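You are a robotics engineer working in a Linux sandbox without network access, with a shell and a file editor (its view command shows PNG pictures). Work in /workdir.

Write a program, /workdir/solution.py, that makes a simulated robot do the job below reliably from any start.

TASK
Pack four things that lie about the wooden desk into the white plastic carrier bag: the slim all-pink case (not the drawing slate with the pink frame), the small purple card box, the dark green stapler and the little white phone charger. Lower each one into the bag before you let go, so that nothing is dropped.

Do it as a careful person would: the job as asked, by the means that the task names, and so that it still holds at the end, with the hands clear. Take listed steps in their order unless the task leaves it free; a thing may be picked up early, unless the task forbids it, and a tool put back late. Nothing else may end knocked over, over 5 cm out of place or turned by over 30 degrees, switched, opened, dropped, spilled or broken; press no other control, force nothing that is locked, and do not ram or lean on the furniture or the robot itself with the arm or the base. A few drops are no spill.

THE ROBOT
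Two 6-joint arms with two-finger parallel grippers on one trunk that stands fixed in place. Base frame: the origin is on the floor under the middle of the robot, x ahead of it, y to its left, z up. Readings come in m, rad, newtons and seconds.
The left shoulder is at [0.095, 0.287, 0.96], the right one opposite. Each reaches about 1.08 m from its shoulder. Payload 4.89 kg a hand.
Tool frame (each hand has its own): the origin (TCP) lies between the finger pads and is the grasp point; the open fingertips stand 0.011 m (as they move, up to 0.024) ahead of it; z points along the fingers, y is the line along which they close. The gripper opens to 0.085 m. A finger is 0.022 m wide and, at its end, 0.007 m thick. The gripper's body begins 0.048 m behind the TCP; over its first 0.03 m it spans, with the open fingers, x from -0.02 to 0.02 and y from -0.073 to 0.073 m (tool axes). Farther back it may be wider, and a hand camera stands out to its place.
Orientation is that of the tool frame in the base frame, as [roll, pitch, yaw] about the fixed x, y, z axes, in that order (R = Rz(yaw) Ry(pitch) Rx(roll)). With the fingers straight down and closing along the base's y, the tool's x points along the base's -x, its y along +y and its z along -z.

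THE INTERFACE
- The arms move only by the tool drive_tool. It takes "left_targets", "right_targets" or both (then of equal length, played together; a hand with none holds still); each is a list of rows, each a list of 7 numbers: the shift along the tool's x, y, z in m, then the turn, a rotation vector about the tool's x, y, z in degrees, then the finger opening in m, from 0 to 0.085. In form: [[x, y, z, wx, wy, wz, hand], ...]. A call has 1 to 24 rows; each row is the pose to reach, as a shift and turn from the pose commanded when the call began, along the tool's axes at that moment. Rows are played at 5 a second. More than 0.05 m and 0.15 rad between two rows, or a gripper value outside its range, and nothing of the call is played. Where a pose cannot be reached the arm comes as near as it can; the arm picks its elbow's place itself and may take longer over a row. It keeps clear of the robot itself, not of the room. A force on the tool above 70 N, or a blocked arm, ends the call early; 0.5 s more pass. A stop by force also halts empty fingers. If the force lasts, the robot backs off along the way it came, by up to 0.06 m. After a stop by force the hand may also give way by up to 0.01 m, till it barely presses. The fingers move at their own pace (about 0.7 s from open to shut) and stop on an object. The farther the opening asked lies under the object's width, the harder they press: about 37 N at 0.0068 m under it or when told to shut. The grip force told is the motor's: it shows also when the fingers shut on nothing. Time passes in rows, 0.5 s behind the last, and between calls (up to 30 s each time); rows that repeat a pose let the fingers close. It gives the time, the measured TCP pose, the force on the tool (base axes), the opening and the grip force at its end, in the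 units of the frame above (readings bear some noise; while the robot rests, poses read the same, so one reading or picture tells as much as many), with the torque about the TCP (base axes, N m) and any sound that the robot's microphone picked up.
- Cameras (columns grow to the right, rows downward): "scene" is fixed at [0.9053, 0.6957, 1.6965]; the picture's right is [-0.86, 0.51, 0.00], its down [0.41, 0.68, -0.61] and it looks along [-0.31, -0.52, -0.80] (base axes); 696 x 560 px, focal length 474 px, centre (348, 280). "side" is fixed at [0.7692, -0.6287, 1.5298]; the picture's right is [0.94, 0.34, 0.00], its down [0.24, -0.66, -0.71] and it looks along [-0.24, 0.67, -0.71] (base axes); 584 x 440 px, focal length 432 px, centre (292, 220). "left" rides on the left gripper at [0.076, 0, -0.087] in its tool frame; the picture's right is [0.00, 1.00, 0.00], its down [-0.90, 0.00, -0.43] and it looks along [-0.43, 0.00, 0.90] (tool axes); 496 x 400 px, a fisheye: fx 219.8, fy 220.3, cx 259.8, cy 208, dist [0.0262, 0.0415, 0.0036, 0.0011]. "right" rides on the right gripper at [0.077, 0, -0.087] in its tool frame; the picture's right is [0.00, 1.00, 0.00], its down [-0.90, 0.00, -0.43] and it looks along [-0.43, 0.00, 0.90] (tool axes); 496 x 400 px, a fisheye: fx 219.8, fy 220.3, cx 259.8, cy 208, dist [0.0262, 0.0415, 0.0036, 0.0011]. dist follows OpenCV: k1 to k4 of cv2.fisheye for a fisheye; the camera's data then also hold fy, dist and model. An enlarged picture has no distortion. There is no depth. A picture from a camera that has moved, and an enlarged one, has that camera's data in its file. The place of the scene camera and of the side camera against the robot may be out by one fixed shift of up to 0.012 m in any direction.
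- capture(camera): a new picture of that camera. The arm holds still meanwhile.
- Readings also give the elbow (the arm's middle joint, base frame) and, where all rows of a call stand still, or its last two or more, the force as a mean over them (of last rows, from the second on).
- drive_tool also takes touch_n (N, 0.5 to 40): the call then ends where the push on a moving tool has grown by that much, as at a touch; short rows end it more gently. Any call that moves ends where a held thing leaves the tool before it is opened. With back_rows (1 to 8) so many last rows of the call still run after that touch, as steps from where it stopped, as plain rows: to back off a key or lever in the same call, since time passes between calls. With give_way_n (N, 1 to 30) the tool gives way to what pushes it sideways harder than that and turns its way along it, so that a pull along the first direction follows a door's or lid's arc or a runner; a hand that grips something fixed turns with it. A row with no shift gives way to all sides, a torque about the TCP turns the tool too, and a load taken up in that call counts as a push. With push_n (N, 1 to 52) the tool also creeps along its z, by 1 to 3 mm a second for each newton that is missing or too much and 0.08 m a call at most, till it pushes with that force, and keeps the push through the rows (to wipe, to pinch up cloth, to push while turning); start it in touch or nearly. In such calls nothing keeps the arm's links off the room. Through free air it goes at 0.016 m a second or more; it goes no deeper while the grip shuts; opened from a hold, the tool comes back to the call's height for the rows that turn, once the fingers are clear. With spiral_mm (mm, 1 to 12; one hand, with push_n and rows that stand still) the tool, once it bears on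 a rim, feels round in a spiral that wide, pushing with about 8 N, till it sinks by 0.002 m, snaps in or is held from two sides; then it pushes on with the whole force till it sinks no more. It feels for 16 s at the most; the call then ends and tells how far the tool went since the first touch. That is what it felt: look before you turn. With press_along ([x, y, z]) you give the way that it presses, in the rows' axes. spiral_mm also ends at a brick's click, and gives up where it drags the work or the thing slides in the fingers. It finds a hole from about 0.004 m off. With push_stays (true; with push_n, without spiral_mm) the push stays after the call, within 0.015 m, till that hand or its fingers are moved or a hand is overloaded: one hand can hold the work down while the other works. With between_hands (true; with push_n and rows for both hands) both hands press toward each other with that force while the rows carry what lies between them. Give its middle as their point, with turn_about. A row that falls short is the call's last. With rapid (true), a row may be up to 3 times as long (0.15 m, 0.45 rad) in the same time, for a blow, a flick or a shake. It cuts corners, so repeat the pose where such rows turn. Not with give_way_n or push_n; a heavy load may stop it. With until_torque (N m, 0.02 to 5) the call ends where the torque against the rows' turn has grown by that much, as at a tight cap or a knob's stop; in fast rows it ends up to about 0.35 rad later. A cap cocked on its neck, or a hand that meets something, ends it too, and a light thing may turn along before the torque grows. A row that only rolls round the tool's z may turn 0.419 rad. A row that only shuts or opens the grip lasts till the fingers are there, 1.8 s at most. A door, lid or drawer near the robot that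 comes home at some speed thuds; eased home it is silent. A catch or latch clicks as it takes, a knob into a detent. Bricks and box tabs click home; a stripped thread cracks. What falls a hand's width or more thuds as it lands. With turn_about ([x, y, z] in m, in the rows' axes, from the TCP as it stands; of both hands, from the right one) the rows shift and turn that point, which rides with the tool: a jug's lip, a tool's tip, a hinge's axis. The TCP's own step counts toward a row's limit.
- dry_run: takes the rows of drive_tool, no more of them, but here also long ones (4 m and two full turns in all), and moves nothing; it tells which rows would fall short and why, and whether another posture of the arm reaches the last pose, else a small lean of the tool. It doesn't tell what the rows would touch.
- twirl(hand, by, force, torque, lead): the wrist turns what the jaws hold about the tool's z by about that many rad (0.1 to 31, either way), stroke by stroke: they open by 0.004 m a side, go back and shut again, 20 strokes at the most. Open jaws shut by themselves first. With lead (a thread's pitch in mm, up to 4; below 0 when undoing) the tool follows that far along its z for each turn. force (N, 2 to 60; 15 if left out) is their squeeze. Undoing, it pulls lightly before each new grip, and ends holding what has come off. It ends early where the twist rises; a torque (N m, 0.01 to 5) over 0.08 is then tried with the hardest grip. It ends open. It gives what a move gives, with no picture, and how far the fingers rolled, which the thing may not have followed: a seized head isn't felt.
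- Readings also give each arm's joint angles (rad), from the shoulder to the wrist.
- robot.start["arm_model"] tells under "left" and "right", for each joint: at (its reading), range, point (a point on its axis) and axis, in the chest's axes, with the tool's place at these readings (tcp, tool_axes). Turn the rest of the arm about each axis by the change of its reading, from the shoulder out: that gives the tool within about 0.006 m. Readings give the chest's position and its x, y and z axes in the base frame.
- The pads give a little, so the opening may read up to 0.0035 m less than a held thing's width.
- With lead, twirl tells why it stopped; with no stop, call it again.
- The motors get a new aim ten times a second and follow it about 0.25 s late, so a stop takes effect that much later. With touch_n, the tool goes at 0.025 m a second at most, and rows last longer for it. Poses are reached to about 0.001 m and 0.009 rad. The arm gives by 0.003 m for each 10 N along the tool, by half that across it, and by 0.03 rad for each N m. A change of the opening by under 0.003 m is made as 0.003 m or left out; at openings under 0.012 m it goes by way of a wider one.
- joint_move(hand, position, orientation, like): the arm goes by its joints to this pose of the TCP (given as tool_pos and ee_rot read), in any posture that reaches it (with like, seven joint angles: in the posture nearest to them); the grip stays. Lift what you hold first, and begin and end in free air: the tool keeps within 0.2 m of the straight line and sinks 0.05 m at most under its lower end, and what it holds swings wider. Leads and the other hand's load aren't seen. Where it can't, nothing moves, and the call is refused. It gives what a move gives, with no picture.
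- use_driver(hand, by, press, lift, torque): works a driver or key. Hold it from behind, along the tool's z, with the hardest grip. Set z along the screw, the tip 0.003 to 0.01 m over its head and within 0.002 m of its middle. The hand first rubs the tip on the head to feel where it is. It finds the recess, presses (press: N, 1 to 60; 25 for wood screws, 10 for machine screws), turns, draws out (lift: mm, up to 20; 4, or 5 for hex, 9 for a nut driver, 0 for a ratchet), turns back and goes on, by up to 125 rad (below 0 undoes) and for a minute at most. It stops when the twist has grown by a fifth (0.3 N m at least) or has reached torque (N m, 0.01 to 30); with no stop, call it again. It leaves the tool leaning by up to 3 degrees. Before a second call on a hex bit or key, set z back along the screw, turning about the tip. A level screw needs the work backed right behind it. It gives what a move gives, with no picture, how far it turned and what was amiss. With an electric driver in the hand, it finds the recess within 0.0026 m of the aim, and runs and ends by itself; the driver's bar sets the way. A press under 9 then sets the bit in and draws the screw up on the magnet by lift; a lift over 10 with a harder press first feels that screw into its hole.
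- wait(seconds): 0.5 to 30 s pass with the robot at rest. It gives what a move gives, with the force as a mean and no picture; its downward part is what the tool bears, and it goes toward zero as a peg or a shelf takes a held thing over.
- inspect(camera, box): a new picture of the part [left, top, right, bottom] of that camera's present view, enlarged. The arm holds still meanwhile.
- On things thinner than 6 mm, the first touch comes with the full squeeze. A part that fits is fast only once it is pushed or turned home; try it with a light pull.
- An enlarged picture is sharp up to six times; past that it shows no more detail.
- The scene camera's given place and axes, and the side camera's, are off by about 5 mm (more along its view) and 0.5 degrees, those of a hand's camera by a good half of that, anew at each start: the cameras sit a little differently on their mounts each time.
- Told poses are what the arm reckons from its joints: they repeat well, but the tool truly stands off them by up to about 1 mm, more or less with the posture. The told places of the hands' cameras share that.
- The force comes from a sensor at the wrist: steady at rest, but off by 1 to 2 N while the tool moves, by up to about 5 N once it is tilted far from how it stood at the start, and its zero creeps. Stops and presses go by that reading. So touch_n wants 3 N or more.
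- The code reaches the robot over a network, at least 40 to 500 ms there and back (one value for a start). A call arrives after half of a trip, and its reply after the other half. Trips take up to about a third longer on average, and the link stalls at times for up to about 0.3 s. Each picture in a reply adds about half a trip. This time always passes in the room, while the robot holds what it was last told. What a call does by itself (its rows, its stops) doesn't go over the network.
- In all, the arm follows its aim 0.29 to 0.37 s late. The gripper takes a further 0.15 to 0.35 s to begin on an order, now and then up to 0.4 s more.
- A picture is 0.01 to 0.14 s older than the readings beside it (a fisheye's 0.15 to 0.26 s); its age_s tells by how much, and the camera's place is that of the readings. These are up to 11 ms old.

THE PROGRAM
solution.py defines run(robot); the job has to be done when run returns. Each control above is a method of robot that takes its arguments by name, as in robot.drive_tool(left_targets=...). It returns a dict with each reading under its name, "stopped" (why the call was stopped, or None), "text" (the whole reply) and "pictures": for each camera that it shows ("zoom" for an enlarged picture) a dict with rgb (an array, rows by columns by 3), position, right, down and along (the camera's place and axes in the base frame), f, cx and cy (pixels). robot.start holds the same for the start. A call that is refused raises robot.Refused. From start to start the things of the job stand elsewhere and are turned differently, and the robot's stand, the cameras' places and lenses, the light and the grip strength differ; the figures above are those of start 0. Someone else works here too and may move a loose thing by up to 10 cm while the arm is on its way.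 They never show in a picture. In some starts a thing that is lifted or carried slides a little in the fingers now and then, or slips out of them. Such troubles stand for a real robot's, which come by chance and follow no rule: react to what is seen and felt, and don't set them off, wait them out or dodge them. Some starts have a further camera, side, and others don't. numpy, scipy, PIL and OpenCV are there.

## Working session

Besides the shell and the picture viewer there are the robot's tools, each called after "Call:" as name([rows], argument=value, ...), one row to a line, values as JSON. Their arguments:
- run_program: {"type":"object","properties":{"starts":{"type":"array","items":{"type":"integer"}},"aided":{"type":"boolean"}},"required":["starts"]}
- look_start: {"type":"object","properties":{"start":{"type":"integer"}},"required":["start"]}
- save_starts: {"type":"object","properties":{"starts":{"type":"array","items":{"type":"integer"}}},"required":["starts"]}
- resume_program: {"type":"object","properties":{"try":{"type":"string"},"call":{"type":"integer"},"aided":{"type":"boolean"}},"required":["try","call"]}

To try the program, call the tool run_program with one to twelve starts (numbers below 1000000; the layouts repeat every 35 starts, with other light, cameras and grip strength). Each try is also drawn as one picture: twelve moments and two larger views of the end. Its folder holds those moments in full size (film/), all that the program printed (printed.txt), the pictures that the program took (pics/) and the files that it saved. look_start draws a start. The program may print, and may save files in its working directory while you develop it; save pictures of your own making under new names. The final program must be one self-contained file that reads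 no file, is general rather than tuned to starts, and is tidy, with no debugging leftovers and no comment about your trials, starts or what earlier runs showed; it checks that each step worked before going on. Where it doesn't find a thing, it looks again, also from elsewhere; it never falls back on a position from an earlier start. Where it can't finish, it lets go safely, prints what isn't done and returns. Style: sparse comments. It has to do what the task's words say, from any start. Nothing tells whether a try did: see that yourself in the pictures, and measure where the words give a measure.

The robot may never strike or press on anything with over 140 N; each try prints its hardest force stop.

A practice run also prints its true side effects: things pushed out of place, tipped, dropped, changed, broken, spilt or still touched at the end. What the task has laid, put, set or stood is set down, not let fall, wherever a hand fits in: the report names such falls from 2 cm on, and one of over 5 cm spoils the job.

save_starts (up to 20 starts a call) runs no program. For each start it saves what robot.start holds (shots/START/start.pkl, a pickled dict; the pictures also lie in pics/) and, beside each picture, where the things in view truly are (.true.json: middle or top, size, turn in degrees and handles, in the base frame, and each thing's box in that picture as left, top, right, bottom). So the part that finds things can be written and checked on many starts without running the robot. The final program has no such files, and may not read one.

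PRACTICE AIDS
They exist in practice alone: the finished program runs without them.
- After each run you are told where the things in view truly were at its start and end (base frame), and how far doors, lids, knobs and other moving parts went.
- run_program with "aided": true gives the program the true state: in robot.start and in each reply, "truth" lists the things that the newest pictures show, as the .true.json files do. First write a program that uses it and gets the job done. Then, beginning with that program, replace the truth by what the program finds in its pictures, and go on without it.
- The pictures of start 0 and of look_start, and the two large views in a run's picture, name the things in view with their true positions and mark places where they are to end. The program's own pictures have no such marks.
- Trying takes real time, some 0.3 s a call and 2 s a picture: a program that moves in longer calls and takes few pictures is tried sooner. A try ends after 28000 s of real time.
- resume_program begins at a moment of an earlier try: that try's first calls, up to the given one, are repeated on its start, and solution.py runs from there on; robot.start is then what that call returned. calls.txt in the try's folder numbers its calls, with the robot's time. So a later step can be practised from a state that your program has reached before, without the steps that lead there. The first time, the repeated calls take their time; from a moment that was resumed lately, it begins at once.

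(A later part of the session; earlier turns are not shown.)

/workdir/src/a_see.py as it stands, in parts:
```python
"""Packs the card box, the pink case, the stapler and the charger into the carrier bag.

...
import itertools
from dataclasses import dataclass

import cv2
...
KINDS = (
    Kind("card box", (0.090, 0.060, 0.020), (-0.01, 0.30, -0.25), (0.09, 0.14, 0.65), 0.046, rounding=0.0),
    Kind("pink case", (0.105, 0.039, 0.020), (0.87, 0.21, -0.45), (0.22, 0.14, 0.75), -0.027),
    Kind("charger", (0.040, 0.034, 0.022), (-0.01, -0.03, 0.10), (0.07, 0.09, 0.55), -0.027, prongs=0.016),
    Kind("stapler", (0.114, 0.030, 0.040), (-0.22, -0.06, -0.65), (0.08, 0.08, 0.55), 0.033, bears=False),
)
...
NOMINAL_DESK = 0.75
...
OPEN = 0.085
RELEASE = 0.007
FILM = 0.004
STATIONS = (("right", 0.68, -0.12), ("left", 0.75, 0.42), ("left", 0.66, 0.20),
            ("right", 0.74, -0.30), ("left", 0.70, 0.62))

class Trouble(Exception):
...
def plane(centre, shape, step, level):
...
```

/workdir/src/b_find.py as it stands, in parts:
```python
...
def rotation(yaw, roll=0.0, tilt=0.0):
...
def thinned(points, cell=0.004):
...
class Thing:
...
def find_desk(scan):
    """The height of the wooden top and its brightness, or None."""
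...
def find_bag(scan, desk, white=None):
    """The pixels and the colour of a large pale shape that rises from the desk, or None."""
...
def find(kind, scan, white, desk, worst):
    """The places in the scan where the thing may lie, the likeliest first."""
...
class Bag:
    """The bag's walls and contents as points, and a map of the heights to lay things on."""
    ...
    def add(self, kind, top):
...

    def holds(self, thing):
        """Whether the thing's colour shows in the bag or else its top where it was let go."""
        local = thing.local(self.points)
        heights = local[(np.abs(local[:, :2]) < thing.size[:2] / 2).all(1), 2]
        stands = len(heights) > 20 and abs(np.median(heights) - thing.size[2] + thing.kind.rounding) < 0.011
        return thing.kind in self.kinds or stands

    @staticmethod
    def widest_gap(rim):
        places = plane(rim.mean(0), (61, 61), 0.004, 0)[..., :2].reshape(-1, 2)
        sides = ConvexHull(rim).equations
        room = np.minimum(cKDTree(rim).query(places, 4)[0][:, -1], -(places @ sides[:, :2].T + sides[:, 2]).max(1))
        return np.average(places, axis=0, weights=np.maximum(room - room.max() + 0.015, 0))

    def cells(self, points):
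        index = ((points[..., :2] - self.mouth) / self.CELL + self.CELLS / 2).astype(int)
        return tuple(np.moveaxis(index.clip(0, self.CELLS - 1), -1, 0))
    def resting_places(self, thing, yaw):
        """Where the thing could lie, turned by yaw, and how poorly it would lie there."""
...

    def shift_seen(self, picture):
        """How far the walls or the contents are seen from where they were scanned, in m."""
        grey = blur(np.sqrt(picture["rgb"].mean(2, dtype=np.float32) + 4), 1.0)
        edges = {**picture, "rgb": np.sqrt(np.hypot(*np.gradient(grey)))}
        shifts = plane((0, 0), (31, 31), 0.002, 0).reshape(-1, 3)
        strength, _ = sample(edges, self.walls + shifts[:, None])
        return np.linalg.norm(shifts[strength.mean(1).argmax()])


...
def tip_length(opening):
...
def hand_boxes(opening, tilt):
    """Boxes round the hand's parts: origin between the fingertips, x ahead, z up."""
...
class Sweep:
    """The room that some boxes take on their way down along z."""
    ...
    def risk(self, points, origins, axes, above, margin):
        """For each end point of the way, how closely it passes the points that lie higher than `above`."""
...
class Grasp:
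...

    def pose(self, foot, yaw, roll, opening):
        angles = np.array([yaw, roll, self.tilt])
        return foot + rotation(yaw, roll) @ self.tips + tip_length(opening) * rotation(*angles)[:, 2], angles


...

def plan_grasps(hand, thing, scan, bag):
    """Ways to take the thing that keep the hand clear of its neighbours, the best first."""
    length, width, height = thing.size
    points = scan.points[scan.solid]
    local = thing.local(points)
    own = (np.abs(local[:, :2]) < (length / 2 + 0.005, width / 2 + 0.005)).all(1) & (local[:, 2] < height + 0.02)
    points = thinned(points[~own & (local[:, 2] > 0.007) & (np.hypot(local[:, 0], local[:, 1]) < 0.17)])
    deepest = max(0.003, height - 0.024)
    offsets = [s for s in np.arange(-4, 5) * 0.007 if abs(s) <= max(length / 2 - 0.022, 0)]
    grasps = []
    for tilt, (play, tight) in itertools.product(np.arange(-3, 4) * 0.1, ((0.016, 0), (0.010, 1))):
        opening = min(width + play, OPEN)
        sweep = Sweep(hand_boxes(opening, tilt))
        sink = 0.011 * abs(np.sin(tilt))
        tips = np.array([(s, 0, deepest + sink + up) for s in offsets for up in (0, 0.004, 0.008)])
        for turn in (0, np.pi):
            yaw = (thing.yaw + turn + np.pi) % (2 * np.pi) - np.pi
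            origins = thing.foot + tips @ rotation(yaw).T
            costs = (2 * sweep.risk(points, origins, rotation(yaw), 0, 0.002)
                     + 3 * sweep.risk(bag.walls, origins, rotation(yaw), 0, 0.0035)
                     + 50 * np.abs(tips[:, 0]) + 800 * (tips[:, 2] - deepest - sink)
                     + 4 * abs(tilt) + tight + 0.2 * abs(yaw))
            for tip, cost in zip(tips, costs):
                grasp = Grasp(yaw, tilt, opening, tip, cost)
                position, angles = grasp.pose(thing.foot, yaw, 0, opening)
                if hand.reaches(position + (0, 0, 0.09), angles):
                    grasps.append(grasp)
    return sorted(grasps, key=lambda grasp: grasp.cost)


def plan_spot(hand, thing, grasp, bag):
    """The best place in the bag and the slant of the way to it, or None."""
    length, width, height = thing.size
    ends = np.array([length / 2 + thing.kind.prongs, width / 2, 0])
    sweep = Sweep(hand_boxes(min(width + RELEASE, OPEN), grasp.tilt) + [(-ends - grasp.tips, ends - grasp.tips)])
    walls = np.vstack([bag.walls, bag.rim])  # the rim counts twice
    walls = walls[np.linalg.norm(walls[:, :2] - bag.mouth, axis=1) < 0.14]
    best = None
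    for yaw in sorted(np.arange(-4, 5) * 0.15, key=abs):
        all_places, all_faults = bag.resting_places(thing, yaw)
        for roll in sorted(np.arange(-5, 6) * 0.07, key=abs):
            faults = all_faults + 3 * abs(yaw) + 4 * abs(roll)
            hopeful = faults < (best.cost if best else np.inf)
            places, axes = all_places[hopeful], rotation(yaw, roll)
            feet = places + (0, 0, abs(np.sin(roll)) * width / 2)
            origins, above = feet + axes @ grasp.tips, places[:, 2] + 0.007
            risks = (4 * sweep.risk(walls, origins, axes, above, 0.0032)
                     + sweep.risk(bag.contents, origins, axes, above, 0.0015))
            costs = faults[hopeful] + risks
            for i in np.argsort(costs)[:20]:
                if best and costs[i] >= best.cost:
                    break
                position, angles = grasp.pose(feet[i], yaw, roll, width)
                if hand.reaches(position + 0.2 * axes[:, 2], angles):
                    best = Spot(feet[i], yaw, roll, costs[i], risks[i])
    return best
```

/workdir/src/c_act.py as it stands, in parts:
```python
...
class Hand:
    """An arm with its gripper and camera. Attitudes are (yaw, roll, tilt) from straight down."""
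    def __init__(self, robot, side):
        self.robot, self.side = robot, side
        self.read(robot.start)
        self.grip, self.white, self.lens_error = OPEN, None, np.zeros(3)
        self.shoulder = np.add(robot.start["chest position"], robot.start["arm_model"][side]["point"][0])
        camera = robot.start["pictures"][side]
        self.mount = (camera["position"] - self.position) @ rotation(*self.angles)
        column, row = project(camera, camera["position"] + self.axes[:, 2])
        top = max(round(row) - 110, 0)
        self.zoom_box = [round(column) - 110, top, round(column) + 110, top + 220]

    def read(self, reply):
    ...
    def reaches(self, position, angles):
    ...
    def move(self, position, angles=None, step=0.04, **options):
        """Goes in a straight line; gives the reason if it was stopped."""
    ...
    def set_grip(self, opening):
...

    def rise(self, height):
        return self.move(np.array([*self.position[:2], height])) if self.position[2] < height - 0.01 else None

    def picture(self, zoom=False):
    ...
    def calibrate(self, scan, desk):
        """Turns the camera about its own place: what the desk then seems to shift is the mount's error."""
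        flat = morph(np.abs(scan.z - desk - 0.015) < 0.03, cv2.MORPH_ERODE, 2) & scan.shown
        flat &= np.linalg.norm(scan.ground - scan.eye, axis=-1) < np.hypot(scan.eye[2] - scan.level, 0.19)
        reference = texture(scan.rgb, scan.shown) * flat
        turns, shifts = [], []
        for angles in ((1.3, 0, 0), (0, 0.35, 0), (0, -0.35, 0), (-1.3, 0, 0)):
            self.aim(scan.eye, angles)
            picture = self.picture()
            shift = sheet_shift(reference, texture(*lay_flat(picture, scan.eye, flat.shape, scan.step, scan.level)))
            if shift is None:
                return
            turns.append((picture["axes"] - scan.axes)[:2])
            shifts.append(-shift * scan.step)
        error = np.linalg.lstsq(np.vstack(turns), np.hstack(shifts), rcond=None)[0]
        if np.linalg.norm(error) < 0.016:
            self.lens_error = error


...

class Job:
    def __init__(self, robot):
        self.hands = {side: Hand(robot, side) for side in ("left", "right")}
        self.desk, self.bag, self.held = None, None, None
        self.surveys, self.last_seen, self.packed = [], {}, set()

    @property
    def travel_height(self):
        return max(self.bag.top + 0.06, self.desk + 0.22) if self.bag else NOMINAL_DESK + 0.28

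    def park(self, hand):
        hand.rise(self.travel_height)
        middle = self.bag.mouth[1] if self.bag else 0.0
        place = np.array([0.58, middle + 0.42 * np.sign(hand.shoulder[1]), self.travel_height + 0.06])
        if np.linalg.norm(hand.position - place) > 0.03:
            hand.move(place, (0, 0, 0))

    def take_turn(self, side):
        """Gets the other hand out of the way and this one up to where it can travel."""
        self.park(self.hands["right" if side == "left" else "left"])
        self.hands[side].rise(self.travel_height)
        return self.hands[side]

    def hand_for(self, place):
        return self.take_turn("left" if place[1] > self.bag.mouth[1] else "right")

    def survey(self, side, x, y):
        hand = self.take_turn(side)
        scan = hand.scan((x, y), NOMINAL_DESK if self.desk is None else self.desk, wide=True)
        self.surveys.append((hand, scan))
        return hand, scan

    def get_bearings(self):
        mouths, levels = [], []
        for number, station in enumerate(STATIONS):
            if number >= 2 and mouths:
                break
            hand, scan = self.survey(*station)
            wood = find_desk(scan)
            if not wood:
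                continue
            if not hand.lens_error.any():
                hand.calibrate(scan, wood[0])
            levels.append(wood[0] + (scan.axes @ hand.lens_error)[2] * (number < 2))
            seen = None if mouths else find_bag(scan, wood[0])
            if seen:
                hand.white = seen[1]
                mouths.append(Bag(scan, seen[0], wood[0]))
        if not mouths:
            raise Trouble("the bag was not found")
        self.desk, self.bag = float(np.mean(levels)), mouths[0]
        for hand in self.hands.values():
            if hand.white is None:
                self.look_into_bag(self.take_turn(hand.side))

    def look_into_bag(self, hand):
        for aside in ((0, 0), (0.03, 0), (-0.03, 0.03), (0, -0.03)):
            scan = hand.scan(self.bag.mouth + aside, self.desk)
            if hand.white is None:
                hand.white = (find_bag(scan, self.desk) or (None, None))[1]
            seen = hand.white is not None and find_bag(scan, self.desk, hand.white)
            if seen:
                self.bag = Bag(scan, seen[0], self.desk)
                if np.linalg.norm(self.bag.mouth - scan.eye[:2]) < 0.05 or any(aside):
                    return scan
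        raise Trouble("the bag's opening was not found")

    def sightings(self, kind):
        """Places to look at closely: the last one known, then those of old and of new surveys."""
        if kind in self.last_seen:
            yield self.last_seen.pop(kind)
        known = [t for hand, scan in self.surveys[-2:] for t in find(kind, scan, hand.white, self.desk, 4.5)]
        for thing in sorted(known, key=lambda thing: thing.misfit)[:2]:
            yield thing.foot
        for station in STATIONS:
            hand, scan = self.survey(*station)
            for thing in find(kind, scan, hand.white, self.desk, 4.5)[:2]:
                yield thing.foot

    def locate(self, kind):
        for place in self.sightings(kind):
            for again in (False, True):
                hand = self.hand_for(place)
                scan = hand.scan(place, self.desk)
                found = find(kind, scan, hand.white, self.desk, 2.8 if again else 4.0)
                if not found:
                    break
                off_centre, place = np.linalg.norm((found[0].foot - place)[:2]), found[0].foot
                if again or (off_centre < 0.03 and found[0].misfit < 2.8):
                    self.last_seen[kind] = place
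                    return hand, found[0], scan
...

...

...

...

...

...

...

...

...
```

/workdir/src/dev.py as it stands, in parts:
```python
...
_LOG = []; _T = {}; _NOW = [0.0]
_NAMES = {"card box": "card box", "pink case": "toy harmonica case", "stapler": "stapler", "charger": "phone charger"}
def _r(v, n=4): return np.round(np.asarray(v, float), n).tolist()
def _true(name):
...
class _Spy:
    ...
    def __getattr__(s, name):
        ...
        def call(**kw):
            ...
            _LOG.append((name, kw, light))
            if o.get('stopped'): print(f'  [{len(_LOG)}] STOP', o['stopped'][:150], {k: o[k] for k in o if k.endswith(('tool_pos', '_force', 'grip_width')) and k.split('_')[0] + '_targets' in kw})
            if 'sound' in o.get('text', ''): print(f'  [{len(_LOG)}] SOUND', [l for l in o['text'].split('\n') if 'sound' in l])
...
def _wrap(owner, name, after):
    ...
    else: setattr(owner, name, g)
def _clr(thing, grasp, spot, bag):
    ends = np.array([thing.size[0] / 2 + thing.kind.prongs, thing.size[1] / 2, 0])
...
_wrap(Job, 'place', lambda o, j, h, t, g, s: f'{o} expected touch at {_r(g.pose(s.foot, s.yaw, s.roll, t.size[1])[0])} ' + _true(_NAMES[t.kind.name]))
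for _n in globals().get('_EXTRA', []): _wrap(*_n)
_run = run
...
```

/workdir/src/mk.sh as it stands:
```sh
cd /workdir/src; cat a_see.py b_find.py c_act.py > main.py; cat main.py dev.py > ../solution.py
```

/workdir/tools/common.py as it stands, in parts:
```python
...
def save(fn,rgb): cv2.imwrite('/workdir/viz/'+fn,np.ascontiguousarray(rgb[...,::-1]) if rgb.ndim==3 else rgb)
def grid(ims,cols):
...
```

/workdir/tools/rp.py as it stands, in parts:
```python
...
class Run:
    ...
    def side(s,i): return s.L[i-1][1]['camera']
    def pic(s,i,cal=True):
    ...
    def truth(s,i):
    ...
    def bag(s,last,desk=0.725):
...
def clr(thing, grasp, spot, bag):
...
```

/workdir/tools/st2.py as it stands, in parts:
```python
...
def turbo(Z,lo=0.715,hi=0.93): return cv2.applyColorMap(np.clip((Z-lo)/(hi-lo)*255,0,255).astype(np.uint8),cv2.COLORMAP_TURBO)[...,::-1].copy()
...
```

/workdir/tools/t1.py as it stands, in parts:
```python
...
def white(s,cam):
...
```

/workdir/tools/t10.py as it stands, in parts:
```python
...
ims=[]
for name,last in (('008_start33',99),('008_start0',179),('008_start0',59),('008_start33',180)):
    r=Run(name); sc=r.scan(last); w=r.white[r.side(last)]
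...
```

View /workdir/viz/a.png

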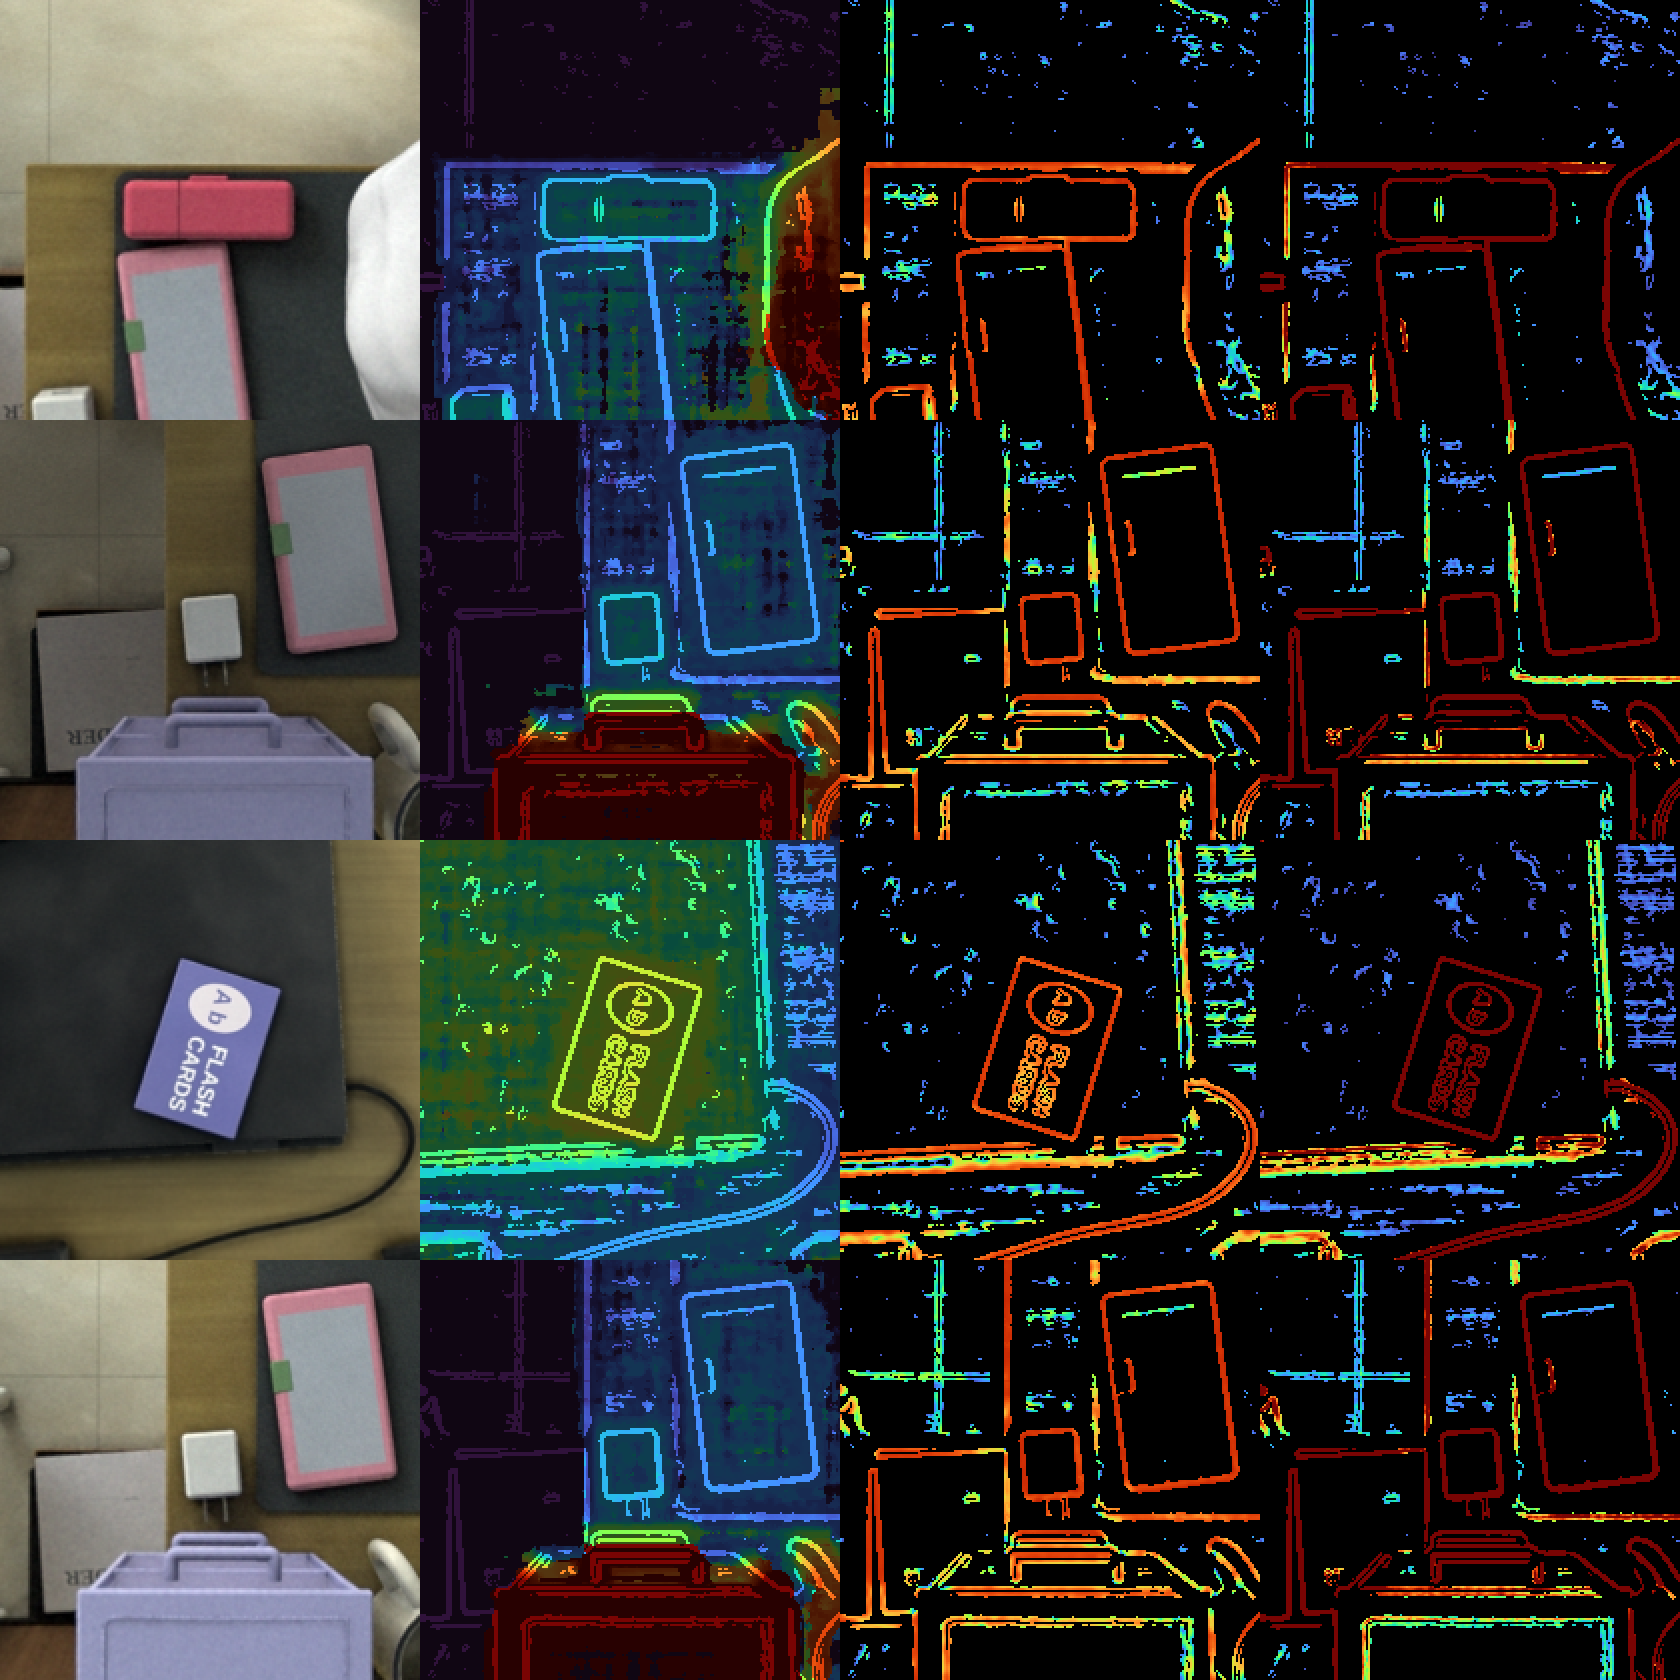

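```bash
cd /workdir/src; python - <<'E'
s=open('a_see.py').read()
s=s.replace("from dataclasses import dataclass\n","from dataclasses import dataclass, replace\n")
s=s.replace("FILM = 0.004\n","FILM = 0.004\nUP = np.array([0.0, 0.0, 1.0])\n")
open('a_see.py','w').write(s)
s=open('b_find.py').read()
a=s.index('    def holds(self'); b=s.index('    @staticmethod\n    def widest_gap')
s=s[:a]+'''    def holds(self, thing):
        """Whether the thing's colour shows in the bag, or else its top near where it was let go."""
        local = thing.local(self.points)
        top = (np.hypot(*local[:, :2].T) < 0.04) & (np.abs(local[:, 2] - thing.size[2] + thing.kind.rounding) < 0.007)
        return thing.kind in self.kinds or len(thinned(local[top, :2], 0.002)) * 0.002 ** 2 > 0.0006

'''+s[b:]
s=s.replace("def plan_grasps(hand, thing, scan, bag):","def plan_grasps(hand, thing, scan, bag, bumps):")
s=s.replace("    points = scan.points[scan.solid]\n    local","    points = scan.points[scan.solid & (scan.trust > 0.65)]\n    local")
s=s.replace("""    points = thinned(points[~own & (local[:, 2] > 0.007) & (np.hypot(local[:, 0], local[:, 1]) < 0.17)])
    deepest = max(0.003, height - 0.024)""","""    points = np.vstack([thinned(points[~own & (local[:, 2] > 0.006) & (np.hypot(*local[:, :2].T) < 0.17)]), *bumps])
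    deepest = max(0.003, height - 0.022)""")
s=s.replace("+ 50 * np.abs(tips[:, 0])","+ 80 * np.abs(tips[:, 0])")
s=s.replace("position, angles = grasp.pose(thing.foot, yaw, 0, opening)","position, angles = grasp.pose(replace(thing, yaw=yaw))")
s=s.replace("if hand.reaches(position + (0, 0, 0.09), angles):","if hand.reaches(position + 0.1 * UP, angles):")
a=s.index('    def pose(self, foot'); b=s.index('def plan_grasps')
s=s[:a]+'''    def pose(self, thing):
        """Where the hand is when it holds the thing so, and its attitude."""
        angles = np.array([thing.yaw, thing.roll, self.tilt])
        return thing.foot + thing.axes @ self.tips + tip_length(thing.size[1]) * rotation(*angles)[:, 2], angles


@dataclass
class Plan:
    grasp: Grasp
    laid: Thing  # as it touches down in the bag
    cost: float
    risk: float


'''+s[b:]
a=s.index('def plan_spot')
s=s[:a]+'''def plan_landing(hand, thing, grasp, bag, choices, limit):
    """The best of the resting places and the slant of the way to it, if it costs less than the limit."""
    length, width, _ = thing.size
    ends = np.array([length / 2 + thing.kind.prongs, width / 2, 0])
    sweep = Sweep(hand_boxes(min(width + RELEASE, OPEN), grasp.tilt) + [(-ends - grasp.tips, ends - grasp.tips)])
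    walls = np.vstack([bag.walls, bag.rim])  # the rim counts twice
    walls = walls[np.linalg.norm(walls[:, :2] - bag.mouth, axis=1) < 0.14]
    best = None
    for (yaw, places, faults), roll in itertools.product(choices, sorted(np.arange(-5, 6) * 0.07, key=abs)):
        costs = grasp.cost + faults + 3 * abs(yaw) + 4 * abs(roll)
        places, costs, axes = places[costs < limit], costs[costs < limit], rotation(yaw, roll)
        feet = places + abs(np.sin(roll)) * width / 2 * UP
        way = feet + axes @ grasp.tips, axes, places[:, 2] + 0.007
        risks = 4 * sweep.risk(walls, *way, 0.0032) + sweep.risk(bag.contents, *way, 0.0015)
        for i in np.argsort(costs + risks)[:20]:
            if costs[i] + risks[i] >= limit:
                break
            laid = replace(thing, foot=feet[i], yaw=yaw, roll=roll)
            position, angles = grasp.pose(laid)
            if hand.reaches(position + bag.way_out(laid), angles):
                limit = costs[i] + risks[i]
                best = Plan(grasp, laid, limit, risks[i])
    return best


def plan_packing(hand, thing, scan, bag, bumps):
    """The best grasp together with the landing in the bag that it allows, or None."""
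    choices = [(yaw, *bag.resting_places(thing, yaw)) for yaw in sorted(np.arange(-4, 5) * 0.15, key=abs)]
    least = min(faults.min() for _, _, faults in choices)
    best, tried = None, set()
    for grasp in plan_grasps(hand, thing, scan, bag, bumps):
        if len(tried) == 24 or (best and grasp.cost + least + 4 > best.cost):
            break
        if (grasp.tips[0], grasp.tilt) not in tried:
            tried.add((grasp.tips[0], grasp.tilt))
            best = plan_landing(hand, thing, grasp, bag, choices, best.cost if best else np.inf) or best
    return best


'''
s=s.replace('''    def shift_seen(self, picture):''','''    def way_out(self, laid):
        """The straight way from a landing to well above the rim."""
        return laid.axes[:, 2] * (self.top + 0.06 - laid.foot[2]) / laid.axes[2, 2]

    def shift_seen(self, picture):''')
open('b_find.py','w').write(s)

s=open('c_act.py').read()
s=s.replace('''        self.grip, self.white, self.lens_error = OPEN, None, np.zeros(3)''','''        self.grip, self.white, self.lens_error = OPEN, None, np.zeros(3)''')
s=s.replace('''    def rise(self, height):
        return self.move(np.array([*self.position[:2], height])) if self.position[2] < height - 0.01 else None
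''','''    def rise(self, height, step=0.04):
        return self.move(self.position + (height - self.position[2]) * UP, step=step) if self.position[2] < height - 0.01 else None

    def goes_to(self, position, angles, step=0.04):
        return not self.move(position, angles, step) and np.linalg.norm(self.position - position) < 0.005

    def holds(self, thing):
        return -0.007 < self.width - thing.size[1] < 0.005
''')
a=s.index('class Job:')
s=s[:a]+'''class Job:
    def __init__(self, robot):
        self.hands = {side: Hand(robot, side) for side in ("left", "right")}
        self.desk, self.bag = NOMINAL_DESK, None
        self.surveys, self.last_seen, self.let_go = {}, {}, {}
        self.held = None

    @property
    def travel_height(self):
        return max(self.bag.top + 0.06, self.desk + 0.25) if self.bag else NOMINAL_DESK + 0.28

    def is_packed(self, kind):
        return kind in self.let_go and self.bag.holds(self.let_go[kind])

    def park(self, hand):
        hand.rise(self.travel_height)
        middle = self.bag.mouth[1] if self.bag else 0.0
        place = np.array([0.58, middle + 0.42 * np.sign(hand.shoulder[1]), self.travel_height + 0.06])
        if np.linalg.norm(hand.position - place) > 0.03:
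            hand.move(place, (0, 0, 0))

    def take_turn(self, side):
        """Gets the other hand out of the way and this one up to where it can travel."""
        self.park(self.hands["right" if side == "left" else "left"])
        self.hands[side].rise(self.travel_height)
        return self.hands[side]

    # -------- looking

    def survey(self, station):
        hand = self.take_turn(station[0])
        self.surveys[station] = hand, hand.scan(station[1:], self.desk, wide=True)
        return self.surveys[station]

    def get_bearings(self):
        """Finds the desk and the bag, and takes each camera's mount error and its white."""
        levels = {}
        for station in STATIONS:
            hand, scan = self.survey(station)
            wood = find_desk(scan)
            if wood and hand.side not in levels and hand.calibrate(scan, wood[0]):
                levels[hand.side] = wood[0] + (scan.axes @ hand.lens_error)[2]
            seen = wood and not self.bag and find_bag(scan, wood[0])
            if seen:
                self.desk, hand.white = wood[0], seen[1]
                self.bag = Bag(scan, seen[0], self.desk, hand.white)
            if self.bag and len(levels) == 2:
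                break
        if not self.bag:
            raise Trouble("the bag was not found")
        self.desk = float(np.mean([*levels.values()] or self.desk))
        for hand in self.hands.values():
            if hand.white is None:
                self.look_into_bag(self.take_turn(hand.side))

    def look_into_bag(self, hand):
        for aside in ((0, 0), (0.03, 0), (-0.03, 0.06), (0, -0.06)):
            scan = hand.scan(self.bag.mouth + aside, self.desk)
            if hand.white is None:
                hand.white = (find_bag(scan, self.desk) or (None, None))[1]
            seen = hand.white is not None and find_bag(scan, self.desk, hand.white)
            if seen:
                self.bag = Bag(scan, seen[0], self.desk, hand.white, self.let_go)
                if np.linalg.norm(self.bag.mouth - scan.eye[:2]) < 0.05 or any(aside):
                    return
        raise Trouble("the bag's opening was not found")

    def on_desk(self, kind, hand, scan, worst):
        found = find(kind, scan, hand.white, self.desk, worst)
        return [thing for thing in found if np.linalg.norm(thing.foot[:2] - self.bag.mouth) > 0.1]

    def sightings(self, kind):
        """Places to look at closely: the last one known, then those of old and of new surveys."""
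        if kind in self.last_seen:
            yield self.last_seen.pop(kind)
        else:
            known = [thing for survey in self.surveys.values() for thing in self.on_desk(kind, *survey, 3.0)]
            for thing in sorted(known, key=lambda thing: thing.misfit)[:1]:
                yield thing.foot
        for station in STATIONS:
            for thing in self.on_desk(kind, *self.survey(station), 4.5)[:2]:
                yield thing.foot

    def locate(self, kind):
        for place in self.sightings(kind):
            for again in (False, True):
                hand = self.take_turn("left" if place[1] > self.bag.mouth[1] else "right")
                scan = hand.scan(place, self.desk)
                found = self.on_desk(kind, hand, scan, 4.0)
                if not found:
                    break
                off_centre, place = np.linalg.norm((found[0].foot - place)[:2]), found[0].foot
                if found[0].misfit < 2.3 and (again or off_centre < 0.03):
                    self.last_seen[kind] = place
                    return hand, found[0], scan
        return None

    # -------- handling

    def pick(self, hand, thing, grasp, bumps):
        target, angles = grasp.pose(replace(thing, yaw=grasp.yaw))
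        hand.grip = float(grasp.opening)
        hand.move(np.array([*target[:2], self.travel_height]), angles)
        if not hand.goes_to(target + 0.08 * UP, angles) or shift_seen(thing, hand.picture(), hand.white) > 0.004:
            return False
        if hand.move(target + 0.012 * UP, angles, 0.005, touch_n=4) or hand.move(target, angles, 0.0025, touch_n=4):
            tips = hand.position + tip_length(grasp.opening) * hand.axes[:, 2]
            if tips[2] > thing.foot[2] + thing.size[2] - 0.012:
                pads = plane((0, 0), (5, 2), 0.005, 0).reshape(-1, 3) * (1, grasp.opening / 0.005 + 1.4, 1)
                bumps.append(tips + pads @ hand.axes.T)
                return False
            hand.move(hand.position + 0.004 * UP, angles)
        grasp.tips = grasp.tips + (hand.position[2] - target[2]) * UP
        hand.set_grip(0)
        if not hand.holds(thing):
            hand.set_grip(max(grasp.opening, hand.width + RELEASE))
            return False
        self.held = hand, thing, hand.position, angles
        hand.move(hand.position + 0.02 * UP, angles, 0.007)
        return True

    def lower_into_bag(self, hand, plan, leeway):
        """Lets go only of a thing that has touched down about where it should."""
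        laid, out = plan.laid, self.bag.way_out(plan.laid)
        target, angles = plan.grasp.pose(laid)
        entry, along = target + out, laid.axes[:, 2]
        if hand.rise(entry[2], 0.03) or not hand.goes_to(entry, angles, 0.03) or not hand.holds(laid):
            return
        picture = hand.picture()
        slide = min(shift_seen(replace(laid, foot=laid.foot + out), picture, hand.white), 0.03)
        if max(slide, 2 * self.bag.shift_seen(picture)) > leeway:
            return
        if not hand.move(target + 0.015 * along, angles, 0.005, touch_n=4):
            hand.move(target - (laid.foot[2] - self.desk + 0.015) * along, angles, 0.002, touch_n=3)
        short = (hand.position - target) @ along
        if hand.holds(laid) and short < leeway + 0.005:
            hand.set_grip(laid.size[1] + RELEASE)
            rest = laid.foot + short * along - abs(np.sin(laid.roll)) * laid.size[1] / 2 * UP
            self.held, self.let_go[laid.kind] = None, replace(laid, foot=rest, roll=0.0)
            self.last_seen[laid.kind] = rest
        hand.move(hand.position + 0.04 * along, angles, 0.008)
        hand.move(entry, angles, 0.015)

    def empty_hand(self):
        """Sets a thing that is still held back where it lay; notes where a lost one left the hand."""
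        hand, thing, position, angles = self.held
        self.held = None
        hand.set_grip(0)
        if hand.holds(thing):
            hand.rise(self.travel_height + 0.03, 0.03)
            hand.move(np.array([*position[:2], hand.position[2]]), angles, 0.03)
            hand.set_grip(0)
        if not hand.holds(thing) and hand.width < 0.01:
            self.last_seen[thing.kind] = hand.position
            self.let_go[thing.kind] = replace(thing, foot=hand.position)
            return
        hand.move(position + 0.1 * UP, angles, 0.02)
        hand.move(position - 0.005 * UP, angles, 0.004, touch_n=6)
        hand.set_grip(max(hand.width, thing.size[1]) + RELEASE)
        hand.rise(hand.position[2] + 0.05, 0.01)

    def pack(self, kind):
        bumps, carried = [], 0
        for attempt in range(8):
            located = self.locate(kind)
            if not located:
                return
            hand, thing, scan = located
            plan = plan_packing(hand, thing, scan, self.bag, bumps)
            if plan and (plan.risk < 40 or attempt):
                if not self.pick(hand, thing, plan.grasp, bumps):
                    hand.rise(hand.position[2] + 0.05, 0.01)
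                    continue
                self.lower_into_bag(hand, plan, min(0.012 + 0.01 * carried, 0.035))
                carried += 1
                if self.held:
                    self.empty_hand()
            self.look_into_bag(self.take_turn(hand.side))
            if self.is_packed(kind):
                return

    def work(self):
        self.get_bearings()
        for kind in 2 * KINDS:
            if not self.is_packed(kind):
                self.pack(kind)

    def finish(self):
        if self.held:
            self.empty_hand()
        for hand in self.hands.values():
            self.park(hand)
        missing = [kind.name for kind in KINDS if not self.is_packed(kind)]
        print("Not seen in the bag: " + ", ".join(missing) if missing else "All four things are in the bag.")


def run(robot):
    job = Job(robot)
    try:
        job.work()
    except (Trouble, robot.Refused) as trouble:
        print("Stopped early:", trouble)
    finally:
        job.finish()
'''
s=s.replace('''            if shift is None:
                return
            turns''','''            if shift is None:
                return False
            turns''')
s=s.replace('''        if np.linalg.norm(error) < 0.016:
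            self.lens_error = error
''','''        if np.linalg.norm(error) > 0.016:
            return False
        self.lens_error = error
        return True
''')
open('c_act.py','w').write(s)

s=open('dev.py').read()
a=s.index('def _clr'); b=s.index('for _n in')
s=s[:a]+'''def _clr(plan, bag):
    thing, grasp = plan.laid, plan.grasp
    ends = np.array([thing.size[0] / 2 + thing.kind.prongs, thing.size[1] / 2, 0])
    B = np.array(hand_boxes(thing.size[1] + RELEASE, grasp.tilt) + [(-ends - grasp.tips, ends - grasp.tips)]); B[:, 1, 2] = 9
    F = thing.axes; out = {}
    for nm, P in (('wall', bag.walls), ('cont', bag.contents)):
        P = P[P[:, 2] > thing.foot[2] + 0.007]
        if len(P) < 3: continue
        q = (P - thing.foot - F @ grasp.tips) @ F
        d = np.sort(np.linalg.norm(np.maximum(np.maximum(B[:, None, 0] - q, q - B[:, None, 1]), 0), axis=2), 1)[:, 1] * 1000
        out[nm] = [int(v) for v in (d[0:12:2].min(), d[1:12:2].min(), d[12:14].min(), d[14], d[15:17].min(), d[17])]
    return out
def _th(t): return f'{t.kind.name} {_r(t.foot)} yaw {np.degrees(t.yaw):.0f} size {_r(t.size, 3)} misfit {t.misfit:.2f}'
_wrap(Hand, 'calibrate', lambda o, h, *a: f'{h.side} {_r(h.lens_error * 1000, 1)} {o}')
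_wrap(Hand, 'scan', lambda o, h, *a, **k: f'{h.side} eye {_r(o.eye, 3)} yaw {h.angles[0]:.2f} {k}')
_wrap(Job, 'get_bearings', lambda o, j: f'desk {j.desk:.4f} whites {[h.white for h in j.hands.values()]}')
_wrap(Job, 'look_into_bag', lambda o, j, h: f'mouth {_r(j.bag.mouth, 3)} top {j.bag.top:.3f} walls {len(j.bag.walls)} contents {len(j.bag.contents)} packed {[k.name for k in KINDS if j.is_packed(k)]} ' + _true('white carrier bag'))
_wrap(Job, 'on_desk', lambda o, j, k, *a: f'{k.name}: {[_th(t) for t in o]} ' + _true(_NAMES[k.name]))
_wrap(globals(), 'shift_seen', lambda o, t, *a: f'{o:.4f} of {_r(t.foot)} ' + _true(_NAMES[t.kind.name]))
_wrap(Bag, 'shift_seen', lambda o, *a: f'BAG {o:.4f}')
_wrap(globals(), 'plan_packing', lambda o, h, t, s, b, *a: o and f'grasp yaw {o.grasp.yaw:.2f} tilt {o.grasp.tilt:.1f} open {o.grasp.opening:.3f} tips {_r(o.grasp.tips)} cost {o.grasp.cost:.1f} | spot {_r(o.laid.foot, 3)} yaw {o.laid.yaw:.2f} roll {o.laid.roll:.2f} cost {o.cost:.1f} risk {o.risk:.1f} clr {_clr(o, b)}')
_wrap(Job, 'pick', lambda o, j, h, t, *a: f'{o} width {h.width} at {_r(h.position)} ' + _true(_NAMES[t.kind.name]))
_wrap(Job, 'lower_into_bag', lambda o, j, h, p, *a: f'released {not j.held} expected touch at {_r(p.grasp.pose(p.laid)[0])} ' + _true(_NAMES[p.laid.kind.name]))
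_wrap(Job, 'empty_hand', lambda o, j: f'{[h.width for h in j.hands.values()]}')
'''+s[b:]
s=s.replace("o['stopped'][:150]","o['stopped'][:70]")
open('dev.py','w').write(s)
E
sh mk.sh; cd ../tools; python - <<'E'
s=open('rp.py').read()
s=s[:s.index('def clr')]+"def clr(plan,bag):\n    ns={**vars(M)}; t=open('/workdir/src/dev.py').read(); exec(t[t.index('def _clr'):t.index('def _th')],ns); return ns['_clr'](plan,bag)\n"
open('rp.py','w').write(s)
E
cat > t8.py <<'E'
from rp import *
from dataclasses import replace
import copy
for name,lasts in (('008_start0',(59,99,179,139)),('008_start33',(59,99,180,140))):
    r=Run(name); sc,bag=r.bag(r.bags[0]); print(name,bag.mouth,bag.kinds)
    for k,last in zip(M.KINDS,lasts):
        sc=r.scan(last); h=r.side(last); th=M.find(k,sc,r.white[h],.725,3)[0]; t=time.time()
        o=M.plan_packing(r.hands[h],th,sc,bag,[]); l=o.laid
        print(f'  {k.name[:5]} grasp {o.grasp.yaw:.2f} tilt {o.grasp.tilt:.1f} open {o.grasp.opening:.3f} {np.round(o.grasp.tips,3)} c{o.grasp.cost:.1f} | {np.round((l.foot-[*bag.mouth,.729])*1000)} {l.yaw:.2f}/{l.roll:.2f} cost {o.cost:.1f} risk {o.risk:.1f} {clr(o,bag)} t{time.time()-t:.1f}')
        z=l.foot[2]-abs(np.sin(l.roll))*k.size[1]/2+k.size[2]
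        bag.add(k,M.plane((0,0),(round(k.size[0]/.0013),round(k.size[1]/.0013)),.0013,0).reshape(-1,3)@M.rotation(l.yaw).T+[*l.foot[:2],z])
    # entry checks
    caps=[i for i in r.idx if r.L[i-1][0]=='capture' and i>60]
    for n,(i,key) in enumerate(zip(caps[1::3],('card box','toy harmonica case','stapler','phone charger'))):
        p=r.pic(i); _,b=r.bag(r.bags[n]); T=r.truth(i)[key]; k=M.KINDS[(0,1,3,2)[n]]; h=r.hands[r.side(i)]; h.read(r.L[i-2][2])
        F=M.rotation(*h.angles[:2]); foot=np.array(T['centre'])-F[:,2]*(.012 if n==2 else .01)
        th=M.Thing(k,foot,h.angles[0],np.array(k.size),0,h.angles[1])
        sh=[M.shift_seen(replace(th,foot=foot+F@d),p,r.white[h.side]) for d in ([0,0,0],[.01,0,0],[0,0,.01],[0,0,.02])]
        b2=copy.deepcopy(b); b2.walls=b.walls+[.01,0,0]; b3=copy.deepcopy(b); b3.walls=b.walls+[.03,.06,0]
        print('  entry',i,key,np.round(sh,4),'bag',b.shift_seen(p),b2.shift_seen(p),b3.shift_seen(p))
E
python t8.py
```

```text
008_start0 [0.60157599 0.02656618] set()
  card  grasp -0.30 tilt 0.0 open 0.076 [0.    0.    0.003] c0.1 | [30. 45. 10.] -0.30/0.35 cost 9.8 risk 5.9 {'wall': [18, 24, 36, 16, 14, 11], 'cont': [56, 77, 45, 44, 120, 38]} t6.9
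  pink  grasp -1.57 tilt 0.1 open 0.055 [-0.028  0.     0.004] c6.2 | [ 15. -27.   4.] 0.15/-0.21 cost 17.8 risk 9.5 {'wall': [16, 13, 34, 26, 17, 9], 'cont': [12, 45, 61, 49, 98, 1]} t10.1
  charg grasp 0.09 tilt -0.2 open 0.050 [0.    0.    0.013] c11.4 | [  3. -27.  24.] 0.00/-0.21 cost 18.1 risk 1.1 {'wall': [17, 20, 40, 41, 17, 22], 'cont': [86, 87, 84, 64, 155, 61]} t0.4
  stapl grasp -1.30 tilt 0.0 open 0.046 [0.    0.    0.018] c0.4 | [18. 33. 24.] -0.15/0.28 cost 23.2 risk 10.0 {'wall': [21, 22, 35, 35, 41, 8], 'cont': [48, 6, 47, 38, 97, 24]} t5.3
  entry 71 card box [0.    0.006 0.009   inf] bag 0.0 0.01 0.03605551275463989
  entry 111 toy harmonica case [0.001  0.0032 0.        inf] bag 0.002 0.008 0.022803508501982758
  entry 151 stapler [0.001 0.011   inf   inf] bag 0.002 0.012 0.0161245154965971
  entry 191 phone charger [0.011 0.    0.    0.013] bag 0.008944271909999158 0.018439088914585778 0.0331058907144937
008_start33 [0.70260728 0.02355138] set()
  card  grasp -0.06 tilt 0.0 open 0.076 [0.    0.    0.003] c0.0 | [30. 45. 10.] -0.30/0.35 cost 9.6 risk 5.6 {'wall': [23, 24, 32, 16, 12, 11], 'cont': [24, 71, 39, 39, 100, 31]} t8.1
  pink  grasp -1.57 tilt 0.1 open 0.049 [-0.028  0.     0.012] c14.3 | [  9. -27.   4.] 0.00/-0.21 cost 21.3 risk 5.3 {'wall': [14, 16, 33, 31, 19, 10], 'cont': [11, 49, 41, 42, 103, 9]} t8.0
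  charg grasp 0.08 tilt -0.1 open 0.050 [0.    0.    0.012] c20.8 | [  0. -27.  24.] 0.00/-0.21 cost 27.3 risk 0.9 {'wall': [17, 19, 41, 37, 23, 18], 'cont': [49, 78, 52, 48, 122, 54]} t0.4
  stapl grasp -1.43 tilt 0.0 open 0.046 [0.    0.    0.018] c0.3 | [18. 33. 24.] -0.30/0.28 cost 19.6 risk 7.3 {'wall': [24, 27, 36, 37, 34, 8], 'cont': [26, 3, 45, 41, 98, 21]} t3.7
  entry 71 card box [0.     0.0036 0.0071    inf] bag 0.002 0.01019803902718557 0.02
  entry 112 toy harmonica case [0.     0.0022 0.006     inf] bag 0.0 0.01 0.025455844122715714
  entry 152 stapler [0.    0.    0.005   inf] bag 0.002 0.008 0.03720215047547654
  entry 192 phone charger [0.003  0.013  0.023  0.0275] bag 0.0 0.01 0.01131370849898476
```

```bash
cd /workdir/tools; cat > t11.py <<'E'
from rp import *
ims=[]
for name,last,k in (('008_start0',99,1),('008_start33',99,1),('008_start0',179,2),('008_start33',180,2)):
    r=Run(name); sc=r.scan(last); w=r.white[r.side(last)]; th=M.find(M.KINDS[k],sc,w,.725,3)[0]; print(th.foot)
    P=sc.points[sc.solid&(sc.trust>.65)]; L=th.local(P); L=L[(np.abs(L[:,:2])<.075).all(1)]
    im=np.zeros((150,150,3),np.uint8); ij=((L[:,:2]+.075)/.001).astype(int)
    im[ij[:,0],ij[:,1]]=turbo(L[:,2:3],lo=-.004,hi=.02)[:,0]
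    ims.append(cv2.resize(cv2.dilate(im,np.ones((1,1))),None,fx=3.2,fy=3.2,interpolation=0))
bar=turbo(np.linspace(-.004,.02,480)[None].repeat(20,0),lo=-.004,hi=.02)
for v in range(-4,20,2): cv2.putText(bar,str(v),((v+4)*20,14),0,.4,(255,255,255))
ims[0][:20]=bar
save('a.png',grid(ims,4))
E
python t11.py
```

```text
[ 0.57920462 -0.18029667  0.72851077]
[ 0.67841721 -0.18070386  0.72891575]
[ 0.71515626 -0.27003241  0.7260499 ]
[ 0.81506544 -0.27074242  0.72324351]
```

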